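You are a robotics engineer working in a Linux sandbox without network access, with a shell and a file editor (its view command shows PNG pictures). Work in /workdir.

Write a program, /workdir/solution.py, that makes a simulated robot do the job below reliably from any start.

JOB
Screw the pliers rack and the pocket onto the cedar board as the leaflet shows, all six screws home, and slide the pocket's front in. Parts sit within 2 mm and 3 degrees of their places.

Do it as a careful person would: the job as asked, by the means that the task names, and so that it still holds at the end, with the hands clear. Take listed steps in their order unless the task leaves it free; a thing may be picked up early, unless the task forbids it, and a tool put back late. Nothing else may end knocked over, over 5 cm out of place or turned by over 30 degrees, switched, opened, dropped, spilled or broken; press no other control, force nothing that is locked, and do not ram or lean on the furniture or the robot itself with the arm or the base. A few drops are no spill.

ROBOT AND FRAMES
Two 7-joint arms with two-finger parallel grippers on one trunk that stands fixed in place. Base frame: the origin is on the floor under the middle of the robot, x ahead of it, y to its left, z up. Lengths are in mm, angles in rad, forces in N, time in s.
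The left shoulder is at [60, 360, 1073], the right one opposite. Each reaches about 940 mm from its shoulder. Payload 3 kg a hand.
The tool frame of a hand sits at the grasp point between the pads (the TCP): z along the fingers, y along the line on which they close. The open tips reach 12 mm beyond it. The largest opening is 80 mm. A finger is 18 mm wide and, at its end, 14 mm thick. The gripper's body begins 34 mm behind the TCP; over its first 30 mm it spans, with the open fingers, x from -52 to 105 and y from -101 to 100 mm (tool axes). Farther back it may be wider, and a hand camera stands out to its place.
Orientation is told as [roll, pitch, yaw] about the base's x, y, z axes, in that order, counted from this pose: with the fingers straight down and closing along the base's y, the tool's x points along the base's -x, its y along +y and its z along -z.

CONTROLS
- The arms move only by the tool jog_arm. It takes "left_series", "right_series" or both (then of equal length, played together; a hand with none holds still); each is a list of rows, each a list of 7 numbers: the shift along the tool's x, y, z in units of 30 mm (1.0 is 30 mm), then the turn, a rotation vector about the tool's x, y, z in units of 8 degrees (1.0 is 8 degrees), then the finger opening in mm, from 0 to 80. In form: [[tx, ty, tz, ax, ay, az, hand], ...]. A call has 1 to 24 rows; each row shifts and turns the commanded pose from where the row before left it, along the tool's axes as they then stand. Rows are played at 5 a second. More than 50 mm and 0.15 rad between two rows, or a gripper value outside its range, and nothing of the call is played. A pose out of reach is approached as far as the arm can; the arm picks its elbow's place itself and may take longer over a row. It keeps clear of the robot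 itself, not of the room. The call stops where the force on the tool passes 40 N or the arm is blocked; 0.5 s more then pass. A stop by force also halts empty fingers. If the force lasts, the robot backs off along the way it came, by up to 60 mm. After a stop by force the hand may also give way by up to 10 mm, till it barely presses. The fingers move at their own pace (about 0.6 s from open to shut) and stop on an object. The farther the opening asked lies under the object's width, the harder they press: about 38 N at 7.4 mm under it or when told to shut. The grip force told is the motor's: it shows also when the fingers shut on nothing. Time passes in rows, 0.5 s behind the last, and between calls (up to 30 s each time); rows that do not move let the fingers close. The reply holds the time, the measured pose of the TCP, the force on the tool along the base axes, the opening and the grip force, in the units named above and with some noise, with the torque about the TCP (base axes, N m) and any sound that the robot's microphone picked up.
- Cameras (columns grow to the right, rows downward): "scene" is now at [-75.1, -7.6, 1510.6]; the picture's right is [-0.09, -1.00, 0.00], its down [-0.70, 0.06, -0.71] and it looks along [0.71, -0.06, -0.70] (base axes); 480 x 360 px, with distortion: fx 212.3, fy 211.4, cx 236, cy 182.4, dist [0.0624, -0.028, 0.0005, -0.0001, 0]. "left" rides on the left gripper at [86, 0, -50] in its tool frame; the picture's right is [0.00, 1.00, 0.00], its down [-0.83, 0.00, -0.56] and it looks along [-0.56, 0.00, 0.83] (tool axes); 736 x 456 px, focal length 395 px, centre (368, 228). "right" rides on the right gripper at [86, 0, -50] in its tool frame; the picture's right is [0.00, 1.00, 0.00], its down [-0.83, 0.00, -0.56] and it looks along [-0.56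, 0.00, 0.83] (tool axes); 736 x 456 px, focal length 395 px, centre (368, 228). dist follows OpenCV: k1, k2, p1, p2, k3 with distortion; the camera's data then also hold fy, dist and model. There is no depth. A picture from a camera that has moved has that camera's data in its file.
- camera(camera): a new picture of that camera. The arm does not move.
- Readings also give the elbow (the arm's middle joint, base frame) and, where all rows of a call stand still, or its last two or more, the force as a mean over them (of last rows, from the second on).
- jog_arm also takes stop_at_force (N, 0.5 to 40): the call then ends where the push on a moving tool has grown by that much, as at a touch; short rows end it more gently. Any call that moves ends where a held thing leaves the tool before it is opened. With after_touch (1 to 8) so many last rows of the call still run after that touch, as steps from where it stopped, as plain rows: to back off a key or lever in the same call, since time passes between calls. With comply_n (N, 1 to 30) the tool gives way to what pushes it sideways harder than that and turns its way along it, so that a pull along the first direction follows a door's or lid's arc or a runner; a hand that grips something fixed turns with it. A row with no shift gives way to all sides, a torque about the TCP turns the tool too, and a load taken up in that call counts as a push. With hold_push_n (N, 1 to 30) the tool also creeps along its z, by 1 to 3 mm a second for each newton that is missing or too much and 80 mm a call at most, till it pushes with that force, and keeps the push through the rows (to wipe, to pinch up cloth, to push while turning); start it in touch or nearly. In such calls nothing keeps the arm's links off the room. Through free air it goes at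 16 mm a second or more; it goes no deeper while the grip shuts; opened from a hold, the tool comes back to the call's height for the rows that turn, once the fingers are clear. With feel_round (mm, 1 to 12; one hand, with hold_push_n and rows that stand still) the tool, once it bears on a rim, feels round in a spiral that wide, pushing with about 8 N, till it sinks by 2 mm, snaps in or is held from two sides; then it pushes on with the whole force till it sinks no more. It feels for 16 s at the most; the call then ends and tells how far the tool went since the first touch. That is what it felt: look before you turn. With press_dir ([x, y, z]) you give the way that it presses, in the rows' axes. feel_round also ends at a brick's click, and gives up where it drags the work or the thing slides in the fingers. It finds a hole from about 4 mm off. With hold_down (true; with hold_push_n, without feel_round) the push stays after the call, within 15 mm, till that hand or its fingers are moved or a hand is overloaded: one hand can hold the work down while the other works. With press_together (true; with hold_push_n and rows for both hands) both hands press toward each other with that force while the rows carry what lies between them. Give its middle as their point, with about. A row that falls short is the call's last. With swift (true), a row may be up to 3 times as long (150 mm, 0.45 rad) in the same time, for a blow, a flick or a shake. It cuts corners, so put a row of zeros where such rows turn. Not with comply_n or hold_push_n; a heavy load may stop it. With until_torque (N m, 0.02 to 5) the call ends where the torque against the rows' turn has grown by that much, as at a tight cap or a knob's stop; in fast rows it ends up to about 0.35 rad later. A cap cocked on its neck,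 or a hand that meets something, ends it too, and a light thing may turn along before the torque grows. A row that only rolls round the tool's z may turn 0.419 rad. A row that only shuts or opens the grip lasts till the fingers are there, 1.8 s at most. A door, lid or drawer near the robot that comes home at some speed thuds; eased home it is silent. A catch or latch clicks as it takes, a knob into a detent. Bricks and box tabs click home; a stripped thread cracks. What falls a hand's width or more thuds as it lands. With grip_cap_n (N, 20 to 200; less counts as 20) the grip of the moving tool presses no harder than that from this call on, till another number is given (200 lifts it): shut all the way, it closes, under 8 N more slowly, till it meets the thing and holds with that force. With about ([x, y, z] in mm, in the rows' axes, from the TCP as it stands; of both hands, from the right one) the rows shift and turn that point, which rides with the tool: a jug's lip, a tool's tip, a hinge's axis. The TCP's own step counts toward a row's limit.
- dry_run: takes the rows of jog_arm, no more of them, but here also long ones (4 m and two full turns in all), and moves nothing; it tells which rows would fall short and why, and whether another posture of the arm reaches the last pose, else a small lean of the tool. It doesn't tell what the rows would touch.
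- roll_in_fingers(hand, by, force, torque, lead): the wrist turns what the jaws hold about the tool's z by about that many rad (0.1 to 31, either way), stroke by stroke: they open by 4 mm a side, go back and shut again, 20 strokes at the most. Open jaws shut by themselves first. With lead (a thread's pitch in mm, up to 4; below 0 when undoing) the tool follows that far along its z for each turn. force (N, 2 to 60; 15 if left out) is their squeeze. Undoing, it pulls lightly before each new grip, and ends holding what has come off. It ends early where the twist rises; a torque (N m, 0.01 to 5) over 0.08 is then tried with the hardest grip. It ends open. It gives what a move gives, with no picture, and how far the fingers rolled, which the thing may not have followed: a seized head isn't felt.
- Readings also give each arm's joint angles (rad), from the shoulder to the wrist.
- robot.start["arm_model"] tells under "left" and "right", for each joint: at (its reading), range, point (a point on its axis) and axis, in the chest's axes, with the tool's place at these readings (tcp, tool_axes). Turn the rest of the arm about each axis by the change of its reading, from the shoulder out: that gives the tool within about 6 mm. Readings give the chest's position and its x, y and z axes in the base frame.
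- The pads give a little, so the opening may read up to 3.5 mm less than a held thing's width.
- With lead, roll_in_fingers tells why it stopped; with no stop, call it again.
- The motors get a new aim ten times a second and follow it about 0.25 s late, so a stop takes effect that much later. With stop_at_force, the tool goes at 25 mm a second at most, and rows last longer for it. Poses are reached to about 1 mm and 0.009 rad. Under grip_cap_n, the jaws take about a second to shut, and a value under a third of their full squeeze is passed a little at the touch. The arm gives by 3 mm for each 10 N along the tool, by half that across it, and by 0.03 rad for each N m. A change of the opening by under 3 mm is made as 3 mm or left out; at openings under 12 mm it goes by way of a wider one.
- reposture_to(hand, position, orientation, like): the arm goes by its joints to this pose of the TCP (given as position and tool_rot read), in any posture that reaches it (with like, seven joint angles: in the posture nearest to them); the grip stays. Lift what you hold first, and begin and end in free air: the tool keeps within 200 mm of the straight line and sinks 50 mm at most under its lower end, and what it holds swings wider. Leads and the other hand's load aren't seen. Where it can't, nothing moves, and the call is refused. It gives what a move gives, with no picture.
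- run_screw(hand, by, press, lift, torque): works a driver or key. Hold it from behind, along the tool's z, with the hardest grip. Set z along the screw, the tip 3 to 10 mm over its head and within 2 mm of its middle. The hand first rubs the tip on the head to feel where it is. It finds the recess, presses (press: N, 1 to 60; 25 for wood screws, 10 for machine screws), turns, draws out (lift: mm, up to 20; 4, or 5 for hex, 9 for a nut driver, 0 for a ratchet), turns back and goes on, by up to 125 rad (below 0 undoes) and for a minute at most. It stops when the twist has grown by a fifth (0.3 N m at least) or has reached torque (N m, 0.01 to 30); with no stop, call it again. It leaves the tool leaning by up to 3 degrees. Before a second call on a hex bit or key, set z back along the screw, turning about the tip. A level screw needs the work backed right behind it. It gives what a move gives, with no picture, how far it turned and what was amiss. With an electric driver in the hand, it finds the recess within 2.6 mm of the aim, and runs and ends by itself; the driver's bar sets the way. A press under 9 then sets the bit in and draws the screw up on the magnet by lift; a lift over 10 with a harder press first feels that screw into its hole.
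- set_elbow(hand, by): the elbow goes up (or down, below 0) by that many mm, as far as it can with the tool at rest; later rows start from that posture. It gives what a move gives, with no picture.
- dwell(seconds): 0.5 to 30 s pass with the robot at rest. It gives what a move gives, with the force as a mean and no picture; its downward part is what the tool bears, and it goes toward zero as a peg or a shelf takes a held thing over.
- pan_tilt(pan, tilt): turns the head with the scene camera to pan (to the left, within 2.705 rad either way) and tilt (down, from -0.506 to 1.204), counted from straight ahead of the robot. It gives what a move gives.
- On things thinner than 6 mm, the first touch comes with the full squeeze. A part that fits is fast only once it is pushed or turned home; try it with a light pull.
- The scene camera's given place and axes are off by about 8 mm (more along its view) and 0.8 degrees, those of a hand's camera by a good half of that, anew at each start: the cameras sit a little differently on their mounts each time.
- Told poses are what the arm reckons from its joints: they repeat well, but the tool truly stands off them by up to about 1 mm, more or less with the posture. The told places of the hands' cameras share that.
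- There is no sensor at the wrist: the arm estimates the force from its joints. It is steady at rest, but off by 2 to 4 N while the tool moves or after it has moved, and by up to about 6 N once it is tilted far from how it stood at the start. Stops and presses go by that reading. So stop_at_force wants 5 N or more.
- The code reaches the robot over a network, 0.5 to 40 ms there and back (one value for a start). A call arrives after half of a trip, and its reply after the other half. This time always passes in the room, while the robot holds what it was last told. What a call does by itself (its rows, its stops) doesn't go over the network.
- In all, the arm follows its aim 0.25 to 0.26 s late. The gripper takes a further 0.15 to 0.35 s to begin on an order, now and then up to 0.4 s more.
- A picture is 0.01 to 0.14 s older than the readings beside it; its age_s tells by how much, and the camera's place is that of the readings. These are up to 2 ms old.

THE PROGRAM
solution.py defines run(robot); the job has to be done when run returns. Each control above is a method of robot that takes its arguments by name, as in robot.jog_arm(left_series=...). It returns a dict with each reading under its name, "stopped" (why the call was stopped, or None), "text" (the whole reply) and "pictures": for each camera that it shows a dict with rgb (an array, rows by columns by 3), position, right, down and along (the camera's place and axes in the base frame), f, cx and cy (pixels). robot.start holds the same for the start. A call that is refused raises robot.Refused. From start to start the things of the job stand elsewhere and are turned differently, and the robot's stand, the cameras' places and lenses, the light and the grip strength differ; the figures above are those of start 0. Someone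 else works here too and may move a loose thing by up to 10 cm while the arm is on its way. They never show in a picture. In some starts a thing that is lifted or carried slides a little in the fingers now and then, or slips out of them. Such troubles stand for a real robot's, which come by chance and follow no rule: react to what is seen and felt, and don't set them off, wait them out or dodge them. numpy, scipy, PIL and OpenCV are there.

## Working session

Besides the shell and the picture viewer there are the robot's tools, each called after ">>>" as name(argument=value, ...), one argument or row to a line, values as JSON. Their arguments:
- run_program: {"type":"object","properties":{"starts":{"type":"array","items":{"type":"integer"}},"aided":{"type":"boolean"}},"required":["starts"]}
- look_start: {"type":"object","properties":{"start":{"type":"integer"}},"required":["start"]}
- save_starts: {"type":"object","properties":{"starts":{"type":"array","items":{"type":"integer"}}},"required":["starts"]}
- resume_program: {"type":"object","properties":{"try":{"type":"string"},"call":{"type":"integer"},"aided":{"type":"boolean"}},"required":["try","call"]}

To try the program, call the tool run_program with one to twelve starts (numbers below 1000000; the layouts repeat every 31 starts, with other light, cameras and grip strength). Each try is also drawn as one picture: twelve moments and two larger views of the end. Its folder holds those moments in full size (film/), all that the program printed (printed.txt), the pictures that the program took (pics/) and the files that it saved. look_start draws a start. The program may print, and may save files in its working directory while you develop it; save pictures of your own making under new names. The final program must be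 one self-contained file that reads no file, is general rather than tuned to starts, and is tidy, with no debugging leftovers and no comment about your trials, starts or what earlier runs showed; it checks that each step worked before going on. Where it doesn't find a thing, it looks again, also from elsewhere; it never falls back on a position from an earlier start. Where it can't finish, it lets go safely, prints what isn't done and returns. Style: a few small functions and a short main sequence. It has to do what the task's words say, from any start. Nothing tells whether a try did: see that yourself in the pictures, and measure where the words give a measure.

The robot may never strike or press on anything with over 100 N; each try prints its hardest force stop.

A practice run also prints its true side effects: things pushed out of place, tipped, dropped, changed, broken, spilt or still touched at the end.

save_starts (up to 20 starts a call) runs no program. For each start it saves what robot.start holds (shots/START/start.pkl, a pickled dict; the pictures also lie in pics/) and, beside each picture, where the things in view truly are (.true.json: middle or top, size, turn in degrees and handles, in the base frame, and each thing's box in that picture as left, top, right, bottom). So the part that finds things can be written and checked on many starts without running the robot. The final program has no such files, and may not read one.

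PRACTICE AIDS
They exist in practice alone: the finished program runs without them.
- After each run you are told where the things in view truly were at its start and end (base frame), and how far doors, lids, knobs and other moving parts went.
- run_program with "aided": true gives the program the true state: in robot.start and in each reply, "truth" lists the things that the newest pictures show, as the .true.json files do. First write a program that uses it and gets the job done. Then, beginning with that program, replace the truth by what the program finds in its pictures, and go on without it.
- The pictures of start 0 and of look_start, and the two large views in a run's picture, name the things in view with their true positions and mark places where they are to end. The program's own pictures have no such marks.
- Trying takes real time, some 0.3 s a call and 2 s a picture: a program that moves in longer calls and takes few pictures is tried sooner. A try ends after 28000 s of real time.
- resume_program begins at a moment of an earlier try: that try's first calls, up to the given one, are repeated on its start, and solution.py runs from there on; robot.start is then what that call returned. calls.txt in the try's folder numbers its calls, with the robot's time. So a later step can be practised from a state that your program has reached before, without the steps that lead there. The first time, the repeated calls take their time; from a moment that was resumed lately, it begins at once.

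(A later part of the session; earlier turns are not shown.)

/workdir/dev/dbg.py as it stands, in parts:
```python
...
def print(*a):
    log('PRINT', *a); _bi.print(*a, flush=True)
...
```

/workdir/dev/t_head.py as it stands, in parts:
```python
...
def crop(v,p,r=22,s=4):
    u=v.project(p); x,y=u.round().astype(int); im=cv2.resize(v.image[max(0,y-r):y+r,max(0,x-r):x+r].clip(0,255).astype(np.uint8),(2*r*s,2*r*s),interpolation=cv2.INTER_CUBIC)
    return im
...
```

```bash
cd /workdir; cat dev/t.sh; grep -n "driver\|bias\|=== STEP" runs/050_start161/trace.txt | head -40; dev/t.sh 050_161 174 190 260
```

```text
#!/bin/bash
# t.sh RUNDIR-suffix FROM TO [all]: trace between calls
python3 - "$@" <<'P'
import sys,re,glob
d=glob.glob('/workdir/runs/'+sys.argv[1].replace('_','_start'))[0]; a,b=int(sys.argv[2]),int(sys.argv[3]); n=0
for l in open(d+'/trace.txt'):
    m=re.match(r'  #(\d+) ',l)
    if m: n=int(m[1])
    l=re.sub(r'(left|right) joints allow a turn[^]]*\]','',l.rstrip()).replace('np.float64','').replace('jog_arm ','')
    if a<=n<=b and ' camera ' not in l and (len(sys.argv)>4 or not m): print(l[:int(sys.argv[4]) if len(sys.argv)>4 else 150])
P
2:=== STEP get ready
134:=== STEP get ready
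166:=== STEP place the left spacer
237:=== STEP drive a screw of the left spacer
244:driver in holder 0.3 [-1.4, 1.1, 0.0, -0.0, 0.0, 0.0] 1.0
250:bias [0.0, 0.0, -0.1, 0.0, 0.0, 0.0] [1.0, 0.1, 0.0, 0.0, -0.27, -0.15]
255:driver [0.4, 0.0, -0.2, -0.0, -0.12, 0.02] tip in tool [57.62, 0.26, 188.44]
269:driver [-0.1, 0.2, 0.1, 0.0, 0.03, 0.05] tip in tool [57.72, 0.42, 188.31]
274:driver [0.4, -0.2, -0.4, 0.0, -0.11, -0.05] tip in tool [57.45, 0.26, 188.82]
305:driver [-0.4, 0.6, -0.2, 0.0, 0.11, 0.18] tip in tool [57.89, 0.82, 188.85]
310:=== STEP place the right spacer
314:=== STEP get ready
319:PRINT Trying to get ready: the driver has been dropped.
321:=== STEP get ready
326:PRINT Trying to get ready: the driver has been dropped.
328:=== STEP get ready
333:PRINT Trying to get ready: the driver has been dropped.
335:=== STEP get ready
340:PRINT Trying to get ready: the driver has been dropped.
342:=== STEP get ready
346:PRINT Trying to get ready: the driver has been dropped.
348:=== STEP get ready
352:PRINT Trying to get ready: the driver has been dropped.
354:=== STEP get ready
358:PRINT Trying to get ready: the driver has been dropped.
360:=== STEP get ready
364:PRINT Trying to get ready: the driver has been dropped.
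366:=== STEP clear the hands
  #174 {'right': 5} t=277.9 | [661.5, 184.8, 1004.5] [0.001, -0.297, 0.728] F[-0.6, -0.5, -5.7] T[0.18, -0.02, 0.01] o41.9 g37.7 J[0.6, 0.8, 0.2, 1.2, -0.2, 0.9, 0.1] 
   settle [-0.22  0.05 -0.14] 0.0
  #175 {'right': 10, 'stop_at_force': 7} t=280.4 | [661.6, 185.5, 991.7] [0.001, -0.297, 0.728] F[-1.5, 0.1, -3.4] T[-0.02, 0.02, 0.08] o41.9 g37.7 J[0.6, 0.8, 0.2, 1.2, -0.2, 0.9, 0.1] 
   rests [ 0.2  0.5 18.3]
  #176 {'right': 16, 'stop_at_force': 7} t=283.4 | [661.6, 184.7, 980.1] [0.001, -0.297, 0.728] F[-0.7, 0.7, -2.0] T[0.04, 0.02, -0.16] o41.9 g37.5 J[0.6, 0.8, 0.2, 1.2, -0.2, 0.9, 0.1]  stopped in row 13 (right hand): the force on the tool changed by as much 
   rests [ 0.2 -0.3  6.7]
  #177 {'right': 6, 'hold_push_n': 15, 'press_dir': [0.29, -0.0, 0.96]} t=285.1 | [659.6, 183.1, 977.9] [0.002, -0.307, 0.731] F[0.6, -0.2, 10.0] T[-0.03, 0.1, 0.12] o41.9 g38.2 J[0.6, 0.8, 0.2, 1.2, -0.2, 0.8, 0.1] 
   driving 15 [-0.4 -0.4  4.5] 0
  #178 {'right': 6, 'hold_push_n': 15, 'press_dir': [0.3, -0.0, 0.95]} t=286.9 | [660.0, 183.5, 975.2] [0.002, -0.306, 0.738] F[-0.1, -0.3, 11.0] T[0.02, 0.13, 0.17] o41.9 g37.4 J[0.6, 0.8, 0.2, 1.2, -0.2, 0.8, 0.1] 
   driving 15 [-0.2 -0.2  1.8] 0
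aim error [ 0.2 -0.3  0.4]
  #179 {'right': 6, 'hold_push_n': 19, 'press_dir': [0.3, -0.0, 0.95]} t=288.6 | [659.7, 183.0, 972.6] [0.004, -0.307, 0.74] F[-1.0, -0.4, 14.2] T[0.11, -0.06, 0.2] o41.9 g38.0 J[0.6, 0.8, 0.2, 1.2, -0.2, 0.8, 0.1] 
   driving 19 [-0.6 -0.3 -0.7] 0
  #180 {'right': 6, 'hold_push_n': 29, 'press_dir': [0.3, -0.0, 0.95]} t=290.3 | [658.4, 182.5, 970.5] [0.0, -0.314, 0.754] F[-2.6, -0.1, 25.1] T[0.09, 0.01, 0.52] o41.9 g37.9 J[0.6, 0.8, 0.2, 1.3, -0.2, 0.8, 0.1] 
   driving 29 [-0.4 -0.3 -2.8] 0
  #181 {'right': 6, 'hold_push_n': 29, 'press_dir': [0.31, -0.0, 0.95]} t=292.0 | [658.5, 182.6, 970.5] [0.0, -0.314, 0.754] F[-2.8, -0.2, 26.6] T[0.04, 0.05, 0.56] o41.9 g37.7 J[0.6, 0.8, 0.2, 1.3, -0.2, 0.8, 0.1] 
   driving 29 [-0.3 -0.2 -2.8] 0
screwed [0.17]
  #182 {'right': 5} t=293.5 | [661.3, 185.3, 970.5] [-0.002, -0.297, 0.747] F[-2.4, -1.4, 14.8] T[-0.22, 0.2, 0.49] o41.9 g38.4 J[0.6, 0.8, 0.2, 1.2, -0.2, 0.8, 0.1] 
  #183 {'right': 7} t=295.4 | [661.3, 184.5, 1027.3] [0.0, -0.295, 0.731] F[-2.8, -0.8, -3.7] T[0.11, -0.12, -0.1] o41.9 g37.6 J[0.6, 0.8, 0.2, 1.1, -0.2, 1.0, 0.1] 
  #184 {'right': 8} t=297.5 | [685.8, 22.4, 1040.0] [0.003, -0.3, 0.731] F[-1.5, -0.4, -5.1] T[0.25, -0.09, 0.03] o41.9 g37.8 J[0.3, 0.5, 0.2, 1.6, -0.1, 0.8, -0.2] 
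driver [-0.4, 0.6, -0.2, 0.0, 0.11, 0.18] tip in tool [57.89, 0.82, 188.85]
confirm board [661.9, 39.3, 739.9, -81.99] [0.09 0.   0.95 0.8 ]
confirm spacer [641.6, 182.5, 755.9, 8.11] [0.1  0.01 0.96 0.43]
moved [ 0.2  0.1 -0.1] local [-144.6, -0.2, 16.0, 90.1, 0.0, 0.0]
STATE 185
=== STEP place the right spacer
  #186 {'right': 16} t=300.5 | [599.6, -298.3, 1068.1] [0.0, -0.093, 0.235] F[-0.7, 0.9, -0.2] T[-0.05, 0.02, 0.08] o0.0 g29.7 J[0.1, -0.1, 0.0, 2.2, 0.0, 0.9, -0.1]  heard: thud, thud, thud stopped in row 10 (right hand): the held thing left the tool; the com
PRINT Trying to place the right spacer: stopped in row 10 (right hand): the held thing left the tool.
STATE 186
=== STEP get ready
  #187 {'left': 3} t=301.8 | [560.5, 450.3, 1080.3] [0.002, 0.002, 0.002] F[-2.1, -1.0, 0.8] T[0.07, -0.08, 0.0] o51.2 g0.0 J[-0.0, -0.1, -0.1, 2.2, -0.0, 1.1, -0.2] 
  #188 {'left': 5} t=303.3 | [560.6, 450.3, 1130.3] [0.004, 0.002, 0.002] F[-2.5, -0.3, -0.6] T[0.08, -0.17, -0.1] o51.2 g0.1 J[-0.0, -0.2, -0.1, 2.1, -0.0, 1.2, -0.2] 
  #189 {'right': 3} t=304.8 | [599.7, -298.3, 1068.1] [0.0, -0.093, 0.235] F[-0.6, 0.5, 0.0] T[-0.02, -0.02, 0.13] o9.9 g0.0 J[0.1, -0.1, 0.0, 2.2, 0.0, 0.9, -0.1] 
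  #190 {'right': 5} t=306.3 | [599.7, -298.1, 1118.1] [0.0, -0.093, 0.235] F[0.1, -1.9, 1.7] T[0.15, 0.14, -0.09] o9.9 g0.1 J[0.1, -0.1, 0.0, 2.1, 0.0, 1.1, -0.1] 
PRINT Trying to get ready: the driver has been dropped.
STATE 190
=== STEP get ready
```

```bash
cd /workdir; cat dev/slips.py; grep -n "^hold\|^grasp\|found\|lane" runs/050_start161/trace.txt | head -40; ls runs/050_start161 runs/050_start161/film; cat runs/050_start161/printed.txt | tail -30; grep "#186" runs/050_start161/trace.txt
```

```text
import re,glob,sys
# calls in which a held thing left the fingers (opening falls to ~0 with grip shut)
for f in sorted(glob.glob('/workdir/runs/%s*/trace.txt'%(sys.argv[1] if len(sys.argv)>1 else ''))):
    prev={}; L=open(f).read().split('\n'); held=None
    for i,l in enumerate(L):
        m=re.match(r"  #(\d+) (\w+) (\{.*?\}) t=(\S+)",l)
        if not m or m[2]=='camera': continue
        sides=re.findall(r"'(left|right)'",m[3]); ps=re.findall(r'\| (\[.*?\]) (\[.*?\]) F(\[.*?\]) T\[.*?\] o([\d.]+) g([\d.]+)',l)
        for s,(p,r,F,o,g) in zip(sides,ps):
            o,g=float(o),float(g)
            if s in prev and prev[s][0]>7 and prev[s][1]>15 and o<prev[s][0]-5 and g>5:
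                print(f.split('/')[-2],'#'+m[1],m[3],s,'w',prev[s][0],'->',o,'from',prev[s][2],'to',p,r,'dt',round(float(m[4])-prev[s][3],1),'held since',round(float(m[4])-prev[s][4],1),re.findall(r'(?:stopped|sound|heard)[^\[]*',l))
            since=prev[s][4] if s in prev and prev[s][1]>15 and prev[s][0]>7 else float(m[4])
            prev[s]=(o,g,p,float(m[4]),since)
8:found board [805.7, -21.8, 740.0, -79.58] 1.53 
9:found screw stand [624.0, -356.7, 740.0, 74.44] 1.63 
10:found pliers bar [642.0, 39.7, 740.0, -80.99] 1.85 
11:found pocket front [749.5, 375.7, 740.0, -160.02] 1.63 
12:found spacer [671.7, 203.8, 740.0, 3.45] 1.81 
13:found spacer [575.9, 189.3, 740.0, -16.72] 1.73 
14:found grooved block [811.6, 211.9, 740.0, 159.66] 1.74 
15:found grooved block [856.7, 285.5, 740.0, 30.41] 1.73 
19:found tool block [821.2, -392.7, 740.0, -87.96] 1.35 
55:lane [806.0, -26.5, 740.0, -79.61, 0.0, 0.0] [660.0, 40.0, 740.0, -82.0, 0.0, 0.0] 20.487841773549235
68:grasp [0.2, -0.7, 0.0, -0.24, 0.0, 0.0] [0.1, -0.4, 0.0, 0.1, 0.19, -0.25] 0.85
73:hold spacer [-0.1, 0.1, 0.4, 0.06, -0.26, -0.02] 0.92 1.0
88:grasp [-0.3, -0.9, 0.0, -0.27, 0.0, 0.0] [0.2, -0.4, 0.1, 0.09, -0.07, 0.28] 0.53
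93:hold pliers bar [-0.2, 0.3, 0.9, 0.13, -0.15, 0.19] 0.53 0.94
108:grasp [0.2, -0.1, 0.0, -0.15, 0.0, 0.0] [0.2, -0.4, 0.2, -0.1, 0.09, -0.24] 0.8
113:hold spacer [-0.0, 0.3, -0.3, 0.14, -0.5, 0.37] 0.56 0.98
128:grasp [-0.2, 0.8, 0.0, -0.07, 0.0, 0.0] [0.1, 0.2, -0.5, 0.04, 0.15, -0.17] 0.51
149:found grooved block [762.3, 280.0, 740.0, -13.22] 1.78 
150:lane [807.4, -26.0, 740.0, -79.62, 0.0, 0.0] [660.0, 40.0, 740.0, -82.0, 0.0, 0.0] 20.487841773549235
184:grasp [0.0, -0.4, 0.0, -0.21, 0.0, 0.0] [-0.8, -0.4, -0.6, -0.11, -0.11, 0.01] 0.83
188:hold spacer [0.1, 0.1, 0.1, 0.18, -0.53, -0.04] 0.8 0.96
208:grasp [0.1, -1.4, 0.0, -0.16, 0.0, 0.0] [1.0, -0.6, 0.6, -0.13, -0.25, -0.12] 0.62
runs/050_start161:
calls.txt
film
film.png
pics
printed.txt
solution.py
state_0.pkl
state_107.pkl
state_148.pkl
state_185.pkl
state_186.pkl
state_190.pkl
state_194.pkl
state_198.pkl
state_202.pkl
state_205.pkl
state_208.pkl
state_211.pkl
state_214.pkl
state_89.pkl
trace.txt

runs/050_start161/film:
00_0s.png
01_22s.png
02_49s.png
03_67s.png
04_86s.png
05_110s.png
06_130s.png
07_168s.png
08_199s.png
09_249s.png
10_309s.png
11_350s.png
Trying to get ready: stopped in row 9 (left hand): the held thing left the tool.
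Trying to place the right spacer: stopped in row 10 (right hand): the held thing left the tool.
Trying to get ready: the driver has been dropped.
Trying to get ready: the driver has been dropped.
Trying to get ready: the driver has been dropped.
Trying to get ready: the driver has been dropped.
Trying to get ready: the driver has been dropped.
Trying to get ready: the driver has been dropped.
Trying to get ready: the driver has been dropped.
Trying to get ready: the driver has been dropped.
Not done: place the right spacer
  #186 jog_arm {'right': 16} t=300.5 | [599.6, -298.3, 1068.1] [0.0, -0.093, 0.235] F[-0.7, 0.9, -0.2] T[-0.05, 0.02, 0.08] o0.0 g29.7 J[0.1, -0.1, 0.0, 2.2, 0.0, 0.9, -0.1] right joints allow a turn about the tool's z of: [2.094, -3.491] heard: thud, thud, thud stopped in row 10 (right hand): the held thing left the tool; the commanded pose is now the measured one
```

```bash
cd /workdir; cat dev/lk.py
```

```text
from t_drv import *
import re
def cams(run):
    """all camera calls: (file, side, call no, following log lines, opening)"""
    R=f'/workdir/runs/{run}/'; L=open(R+'trace.txt').read().split('\n')
    fs=sorted((f for f in glob.glob(R+'pics/*.png') if '/000_' not in f),key=lambda f:int(f.split('/')[-1].split('_')[0])); out=[]; op={'left':80,'right':80}; k=0
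    for i,l in enumerate(L):
        m=re.match(r"  #(\d+) camera \{'camera': '(\w+)'",l)
        if m:
            fol=list(itertools.takewhile(lambda x:not x.startswith('  #'),L[i+1:i+30])); out.append((fs[k],m[2],int(m[1]),fol,op[m[2]])); k+=1
        elif l.startswith('  #'):
            sides=re.findall(r"'(left|right)':",l); os_=re.findall(r' o([\d.]+) g',l)
            for s,o in zip(sides,os_): op[s]=float(o)
    return out
_at={}
def tool_at(run,n,side):
    if run not in _at:
        last={}; at={}
        for l in open(f'/workdir/runs/{run}/trace.txt').read().split('\n'):
            m=re.match(r"  #(\d+) (\w+) (\{.*?\})",l)
            if not m: continue
            sides=re.findall(r"'(left|right)'",m[3]); ps=re.findall(r'\| (\[.*?\]) (\[.*?\])',l)
            for s,(p,r) in zip(sides,ps): r=eval(r); last[s]=frame(*eval(p),r[2],r[1],r[0])@DOWN
            at[int(m[1])]=dict(last)
        _at[run]=at
    return _at[run][n][side]
def view_of(b,run,c):
    f,s,n,fol,o=c; a=getattr(b,s); p=loadpic(f); a.pose=tool_at(run,n,s).copy(); a.pose[:3,:3]=told_tool(p)[:3,:3]; a.opening=o; return View(p,a,b.things)
def state(run,n,after=False):
    R=f'/workdir/runs/{run}/'; sts=sorted(int(re.search(r'state_(\d+)',f)[1]) for f in glob.glob(R+'state_*.pkl'))
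    return load_state(None,R+f'state_{min(s for s in sts if s>=n) if after else max(s for s in sts if s<n)}.pkl')
def pose_in(l):
    x=eval(re.search(r'\[.*?\]',l)[0]); return frame(*x[:3],np.radians(x[3]))
if __name__=='__main__':
    run=sys.argv[1].replace('_','_start'); ns=[int(a) for a in sys.argv[2:]]; ims=[]
    for f,s,n,fol,o in cams(run):
        if n in ns: ims.append(loadpic(f)['rgb']); print(n,f[-14:],fol[:2])
    mont(ims,'/workdir/pics/m.png',cols=2)
```

```bash
cd /workdir; python3 dev/slips.py | cut -c1-260; echo; python3 - <<'P'
import re,glob,ast
import numpy as np
for f in sorted(glob.glob('/workdir/runs/0[45]*/trace.txt')):
    out=[]
    for l in open(f):
        m=re.match(r'driver (\[.*?\]) tip in tool (\[.*?\])',l)
        if m:
            d=ast.literal_eval(m[1])
            if abs(d[2])>1.0 or abs(d[4])>1.0: out.append(('drv',d[0],d[2],d[4]))
        m=re.match(r'hold ([a-z ]+) (\[.*?\]) (\S+) (\S+)',l)
        if m:
            d=ast.literal_eval(m[2])
            if np.abs(d[:3]).max()>1.8 or np.abs(d[3:]).max()>3: out.append((m[1][:6],d[0],d[2],d[4]))
    if out: print(f.split('/')[-2],out)
P
```

```text
036_start125 #407 {'left': 14} left w 25.3 -> 0.0 from [753.9, 274.7, 797.4] to [738.6, 206.2, 849.7] [0.003, 0.002, 0.55] dt 1.3 held since 3.1 ['heard: thud stopped in row 4 (left hand): the held thing left the tool; the commanded pose is now the measured on
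036_start133 #114 {'left': 6} left w 23.4 -> 0.0 from [651.4, -31.5, 755.9] to [651.7, -30.7, 794.9] [-0.003, -0.005, -1.605] dt 1.6 held since 1.6 ['stopped in row 6 (left hand): the held thing left the tool; the commanded pose is now the measured one']
037_start127 #120 {'left': 6} left w 31.3 -> 0.0 from [640.0, 242.9, 757.2] to [639.8, 243.5, 797.0] [0.005, -0.003, -0.005] dt 1.7 held since 1.7 ['stopped in row 6 (left hand): the held thing left the tool; the commanded pose is now the measured one']
037_start131 #413 {'left': 21} left w 25.4 -> 0.0 from [800.7, 238.5, 798.1] to [763.5, 149.0, 827.7] [0.002, 0.0, -0.045] dt 1.6 held since 3.3 ['stopped in row 7 (left hand): the held thing left the tool; the commanded pose is now the measured one']
037_start137 #133 {'left': 6} left w 31.2 -> 0.0 from [661.6, 384.4, 758.7] to [660.4, 383.9, 798.6] [0.003, -0.005, 0.01] dt 1.7 held since 1.7 ['stopped in row 6 (left hand): the held thing left the tool; the commanded pose is now the measured one']
037_start137 #394 {'left': 6} left w 25.6 -> 0.0 from [741.0, 456.8, 758.7] to [741.5, 457.2, 793.4] [0.002, -0.002, -0.011] dt 1.3 held since 1.3 ['stopped in row 5 (left hand): the held thing left the tool; the commanded pose is now the measured one']
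043_start161 #237 {'left': 6} left w 23.1 -> 0.0 from [641.1, 439.3, 755.3] to [640.9, 439.6, 795.2] [-0.002, -0.001, 1.574] dt 1.4 held since 1.4 ['stopped in row 6 (left hand): the held thing left the tool; the commanded pose is now the measured one']
043_start164 #86 {'left': 16} left w 25.3 -> 0.0 from [829.9, 196.7, 798.8] to [800.0, 220.3, 826.7] [0.005, -0.055, 0.194] dt 1.4 held since 3.2 ['stopped in row 4 (left hand): the held thing left the tool; the commanded pose is now the measured one']
043_start169 #193 {'left': 6} left w 23.1 -> 0.0 from [580.7, 439.7, 754.8] to [579.5, 439.9, 789.5] [0.007, -0.007, 1.566] dt 1.4 held since 1.4 ['stopped in row 5 (left hand): the held thing left the tool; the commanded pose is now the measured one']
047_start168 #156 {'left': 13} left w 71.3 -> 0.0 from [757.0, 378.9, 813.3] to [758.9, 378.8, 838.7] [0.005, 0.209, -1.787] dt 1.8 held since 3.6 ['stopped in row 5 (left hand): the held thing left the tool; the commanded pose is now the measured one']
048_start169 #39 {'left': 6} left w 23.1 -> 0.0 from [620.5, -74.1, 755.3] to [620.8, -74.7, 795.1] [0.004, 0.002, -1.553] dt 2.0 held since 2.0 ['stopped in row 6 (left hand): the held thing left the tool; the commanded pose is now the measured one']
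048_start180 #211 {'left': 20} left w 31.5 -> 0.0 from [600.1, 419.8, 797.6] to [632.6, 33.7, 815.1] [-0.002, -0.001, 0.073] dt 4.2 held since 6.0 ['stopped in row 20 (left hand): the held thing left the tool; the commanded pose is now the measured one']
048_start180 #496 {'left': 7} left w 24.9 -> 0.0 from [657.6, -141.3, 790.0] to [659.8, -142.5, 867.1] [-0.047, 0.199, 0.08] dt 1.7 held since 16.8 ['stopped in row 7 (left hand): the held thing left the tool; the commanded pose is now the measured one']
049_start170 #116 {'left': 9} left w 31.3 -> 0.0 from [599.7, 239.2, 798.5] to [644.0, 202.1, 827.5] [-0.003, 0.002, -0.099] dt 1.4 held since 3.2 ['stopped in row 5 (left hand): the held thing left the tool; the commanded pose is now the measured one']
049_start175 #410 {'left': 6} left w 9.0 -> 0.0 from [883.0, 415.3, 760.4] to [882.7, 415.3, 796.7] [0.007, -0.198, 0.286] dt 1.5 held since 1.5 ['stopped in row 5 (left hand): the held thing left the tool; the commanded pose is now the measured one']
049_start179 #328 {'left': 24} left w 23.0 -> 0.0 from [561.4, 418.4, 795.0] to [598.5, 292.3, 829.3] [0.007, 0.0, 0.183] dt 3.0 held since 4.8 ['stopped in row 13 (left hand): the held thing left the tool; the commanded pose is now the measured one']
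050_start160 #71 {'left': 6} left w 25.5 -> 0.0 from [736.5, 188.0, 757.4] to [736.3, 187.8, 794.9] [0.006, 0.004, 0.686] dt 1.3 held since 1.3 ['stopped in row 5 (left hand): the held thing left the tool; the commanded pose is now the measured one']
050_start161 #186 {'right': 16} right w 41.9 -> 0.0 from [685.8, 22.4, 1040.0] to [599.6, -298.3, 1068.1] [0.0, -0.093, 0.235] dt 3.0 held since 48.3 ['heard: thud, thud, thud stopped in row 10 (right hand): the held thing left the tool; the commanded pose is 
050_start164 #236 {'left': 6} left w 23.2 -> 0.0 from [719.2, 422.2, 755.2] to [719.2, 421.9, 794.7] [-0.002, 0.0, 1.569] dt 1.7 held since 1.7 ['stopped in row 6 (left hand): the held thing left the tool; the commanded pose is now the measured one']

043_start155 [('pliers', 1.2, 4.9, 1.01)]
043_start157 [('pliers', 2.7, -1.4, 0.13), ('pliers', -2.4, -1.2, -0.32), ('pliers', -2.2, -1.5, -0.28), ('pliers', 2.0, -1.7, 0.06)]
043_start168 [('drv', -3.8, -0.3, 1.02)]
043_start169 [('pliers', 0.2, -1.9, -0.08)]
046_start168 [('spacer', 0.5, -4.6, -0.26)]
048_start159 [('groove', -2.2, 1.2, -0.32)]
048_start176 [('groove', 2.0, -1.0, -1.02), ('groove', -1.9, -1.0, 1.0), ('pocket', 3.8, -2.3, -0.84)]
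048_start177 [('pocket', -2.2, -0.2, 3.41)]
048_start180 [('pliers', -1.9, -0.0, 0.21), ('pliers', -1.2, 6.4, 0.21), ('groove', -2.1, 2.5, -1.63), ('groove', -2.2, -7.2, 11.6), ('groove', 2.8, 3.1, 1.49), ('groove', -0.2, 2.0, -0.95)]
048_start182 [('groove', 2.1, 0.7, 0.02)]
049_start165 [('groove', -0.6, 2.3, -3.14), ('pocket', 1.0, -2.2, -0.67)]
049_start166 [('pliers', -2.2, 1.2, 0.03)]
049_start170 [('pocket', 0.8, -2.4, -2.1)]
049_start173 [('pliers', -2.6, 1.1, 0.38)]
049_start179 [('pliers', -7.7, 2.1, 0.22), ('spacer', -1.3, 2.1, -0.75), ('pliers', 3.7, 0.9, 0.26)]
049_start180 [('pliers', -2.6, 2.1, 0.15), ('pliers', 0.6, 6.0, 0.12), ('groove', -2.1, 2.0, -0.92)]
050_start158 [('pliers', -3.9, -1.4, 1.31), ('pliers', -2.6, -1.3, 0.91), ('pocket', -0.6, -7.2, 1.46)]
050_start160 [('pocket', -0.2, -4.3, 0.37)]
050_start181 [('pliers', -1.9, 0.8, 0.38), ('pliers', -0.2, 2.1, -0.13), ('pocket', -0.7, 1.0, 0.83)]
```

View /workdir/runs/050_start161/film/10_309s.png

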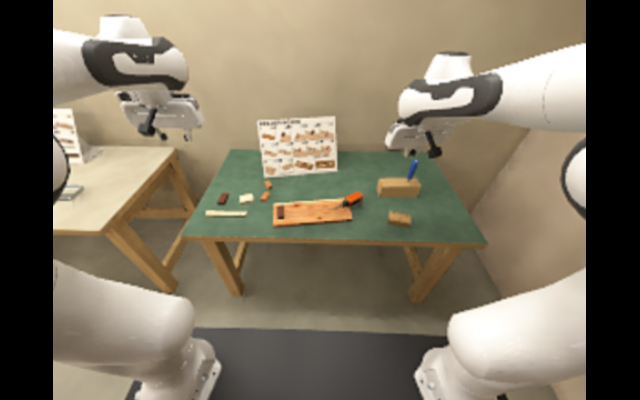

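```bash
cd /workdir; cat dev/t_plan.py; cat dev/t_drv.py | head -20; grep -n "found\|lane\|PRINT" runs/050_start183/trace.txt | head -30; ls runs/050_start183/film
```

```text
from fake import *
def log(*a): pass
for s in range(31):
    b=fake_bench(s); t0=time.time()
    try: lane=plan_lane(b)
    except Setback as e: print(s,e); continue
    o=[]
    for p in sorted(b.loose(),key=lambda p:p.middle[0]):
        if in_the_way(p,lane,26):
            c=choose_grip(b,p)
            try: sp=free_spot(b,p,c[0],lane); p.put(sp); o.append((p.shape.name[-6:],desc(sp)[:2],round(desc(sp)[3])))
            except Exception as e: o.append((p.shape.name,'FAIL',str(e)))
    print(s,desc(lane[-1].pose)[:4],round(board_slack(b,lane[-1].pose)),o,round(time.time()-t0,1))
from tv import *
def log(*a): pass
def rv(b,side,f,opening=80):
    a=getattr(b,side); p=loadpic(f); a.pose=a.camera_shift@told_tool(p); a.opening=opening; return View(p,a,b.things)
if __name__=='__main__':
  b=load_state(None,'/workdir/runs/017_start26/state_3.pkl')
  V=[rv(b,'right',f'/workdir/runs/017_start26/pics/{n}_right.png',o) for n,o in [('098',80),('100',80),('107',42),('110',42)]]
  H=b.one(HOLDER); confirm(V[0],H,10); print(desc(H.pose)); D=H.pose@IN_HOLDER
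  grasp=frame(*eval(sys.argv[1]))@DOWN
  Ds=[D,D,V[2].tool@inv(grasp)@D,V[3].tool@inv(grasp)@D]
  print('tip in tool',(inv(grasp)@D)[:3,3])
  ims=[]
  for v,d in zip(V,Ds):
    eye=apply(inv(d),v.camera[:3,3]); print('eye',eye.round(1))
    # profile along the plane x=-21 and y=0
    for y in (0,10):
        z=np.arange(-150,260,.1); P=apply(d,np.c_[-21+0*z,y+0*z,z]); c=v.sample(v.project(P)[None])[0]; g=norm(np.gradient(c,axis=0),axis=1)/norm(np.gradient(v.project(P),axis=0),axis=1)
        g=cv2.GaussianBlur(g[None],(0,0),4)[0]
        pk=[i for i in range(1,len(z)-1) if g[i]>g[i-1] and g[i]>=g[i+1] and g[i]>12 and 0<v.project(P[i])[1]<455]
        print('  y',y,[(round(z[i],1),int(g[i])) for i in pk])
8:found board [758.2, -9.1, 740.0, -88.51] 1.62 
9:found tool block [755.8, -314.2, 740.0, -80.55] 1.39 
10:found screw stand [620.0, -169.0, 740.0, -104.51] 1.57 
11:found pliers bar [594.0, -3.9, 740.0, -92.19] 1.72 
12:found pocket front [868.3, 391.8, 740.0, -126.42] 1.47 
13:found spacer [640.2, 330.3, 740.0, 11.63] 1.83 
14:found spacer [646.9, 255.8, 740.0, -8.03] 1.8 
15:found grooved block [759.1, 303.0, 740.0, 165.21] 1.79 
16:found grooved block [781.3, 218.1, 740.0, 160.47] 1.76 
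52:PRINT Trying to get ready: there is no room for the board within reach of both hands.
68:PRINT Trying to get ready: there is no room for the board within reach of both hands.
84:PRINT Trying to get ready: there is no room for the board within reach of both hands.
101:PRINT Trying to get ready: there is no room for the board within reach of both hands.
118:PRINT Trying to get ready: there is no room for the board within reach of both hands.
134:PRINT Trying to get ready: there is no room for the board within reach of both hands.
150:PRINT Trying to get ready: there is no room for the board within reach of both hands.
166:PRINT Trying to get ready: there is no room for the board within reach of both hands.
183:PRINT Trying to get ready: there is no room for the board within reach of both hands.
200:PRINT Trying to get ready: there is no room for the board within reach of both hands.
207:PRINT Not done: place the left spacer
00_0s.png
01_18s.png
02_24s.png
03_38s.png
04_50s.png
05_57s.png
06_70s.png
07_77s.png
08_89s.png
09_103s.png
10_109s.png
11_119s.png
```

```bash
cd /workdir; python3 - <<'P'
import glob
from PIL import Image
ims=[]
for s in (181,185,162,163,184):
    fs=sorted((f for f in glob.glob(f'runs/050_start{s}/pics/*.png')),key=lambda f:int(f.split('/')[-1].split('_')[0]))
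    a=Image.open(fs[-1]).convert('RGB').resize((552,342))
    b=Image.open(sorted(glob.glob(f'runs/050_start{s}/film/*.png'))[-1]).convert('RGB').crop((170,100,500,270)).resize((664,342),Image.LANCZOS)
    ims.append((a,b))
W=Image.new('RGB',(552+664,342*5))
for i,(a,b) in enumerate(ims): W.paste(a,(0,342*i)); W.paste(b,(552,342*i))
W.save('pics/m.png')
P
```

```text
(no output)
```

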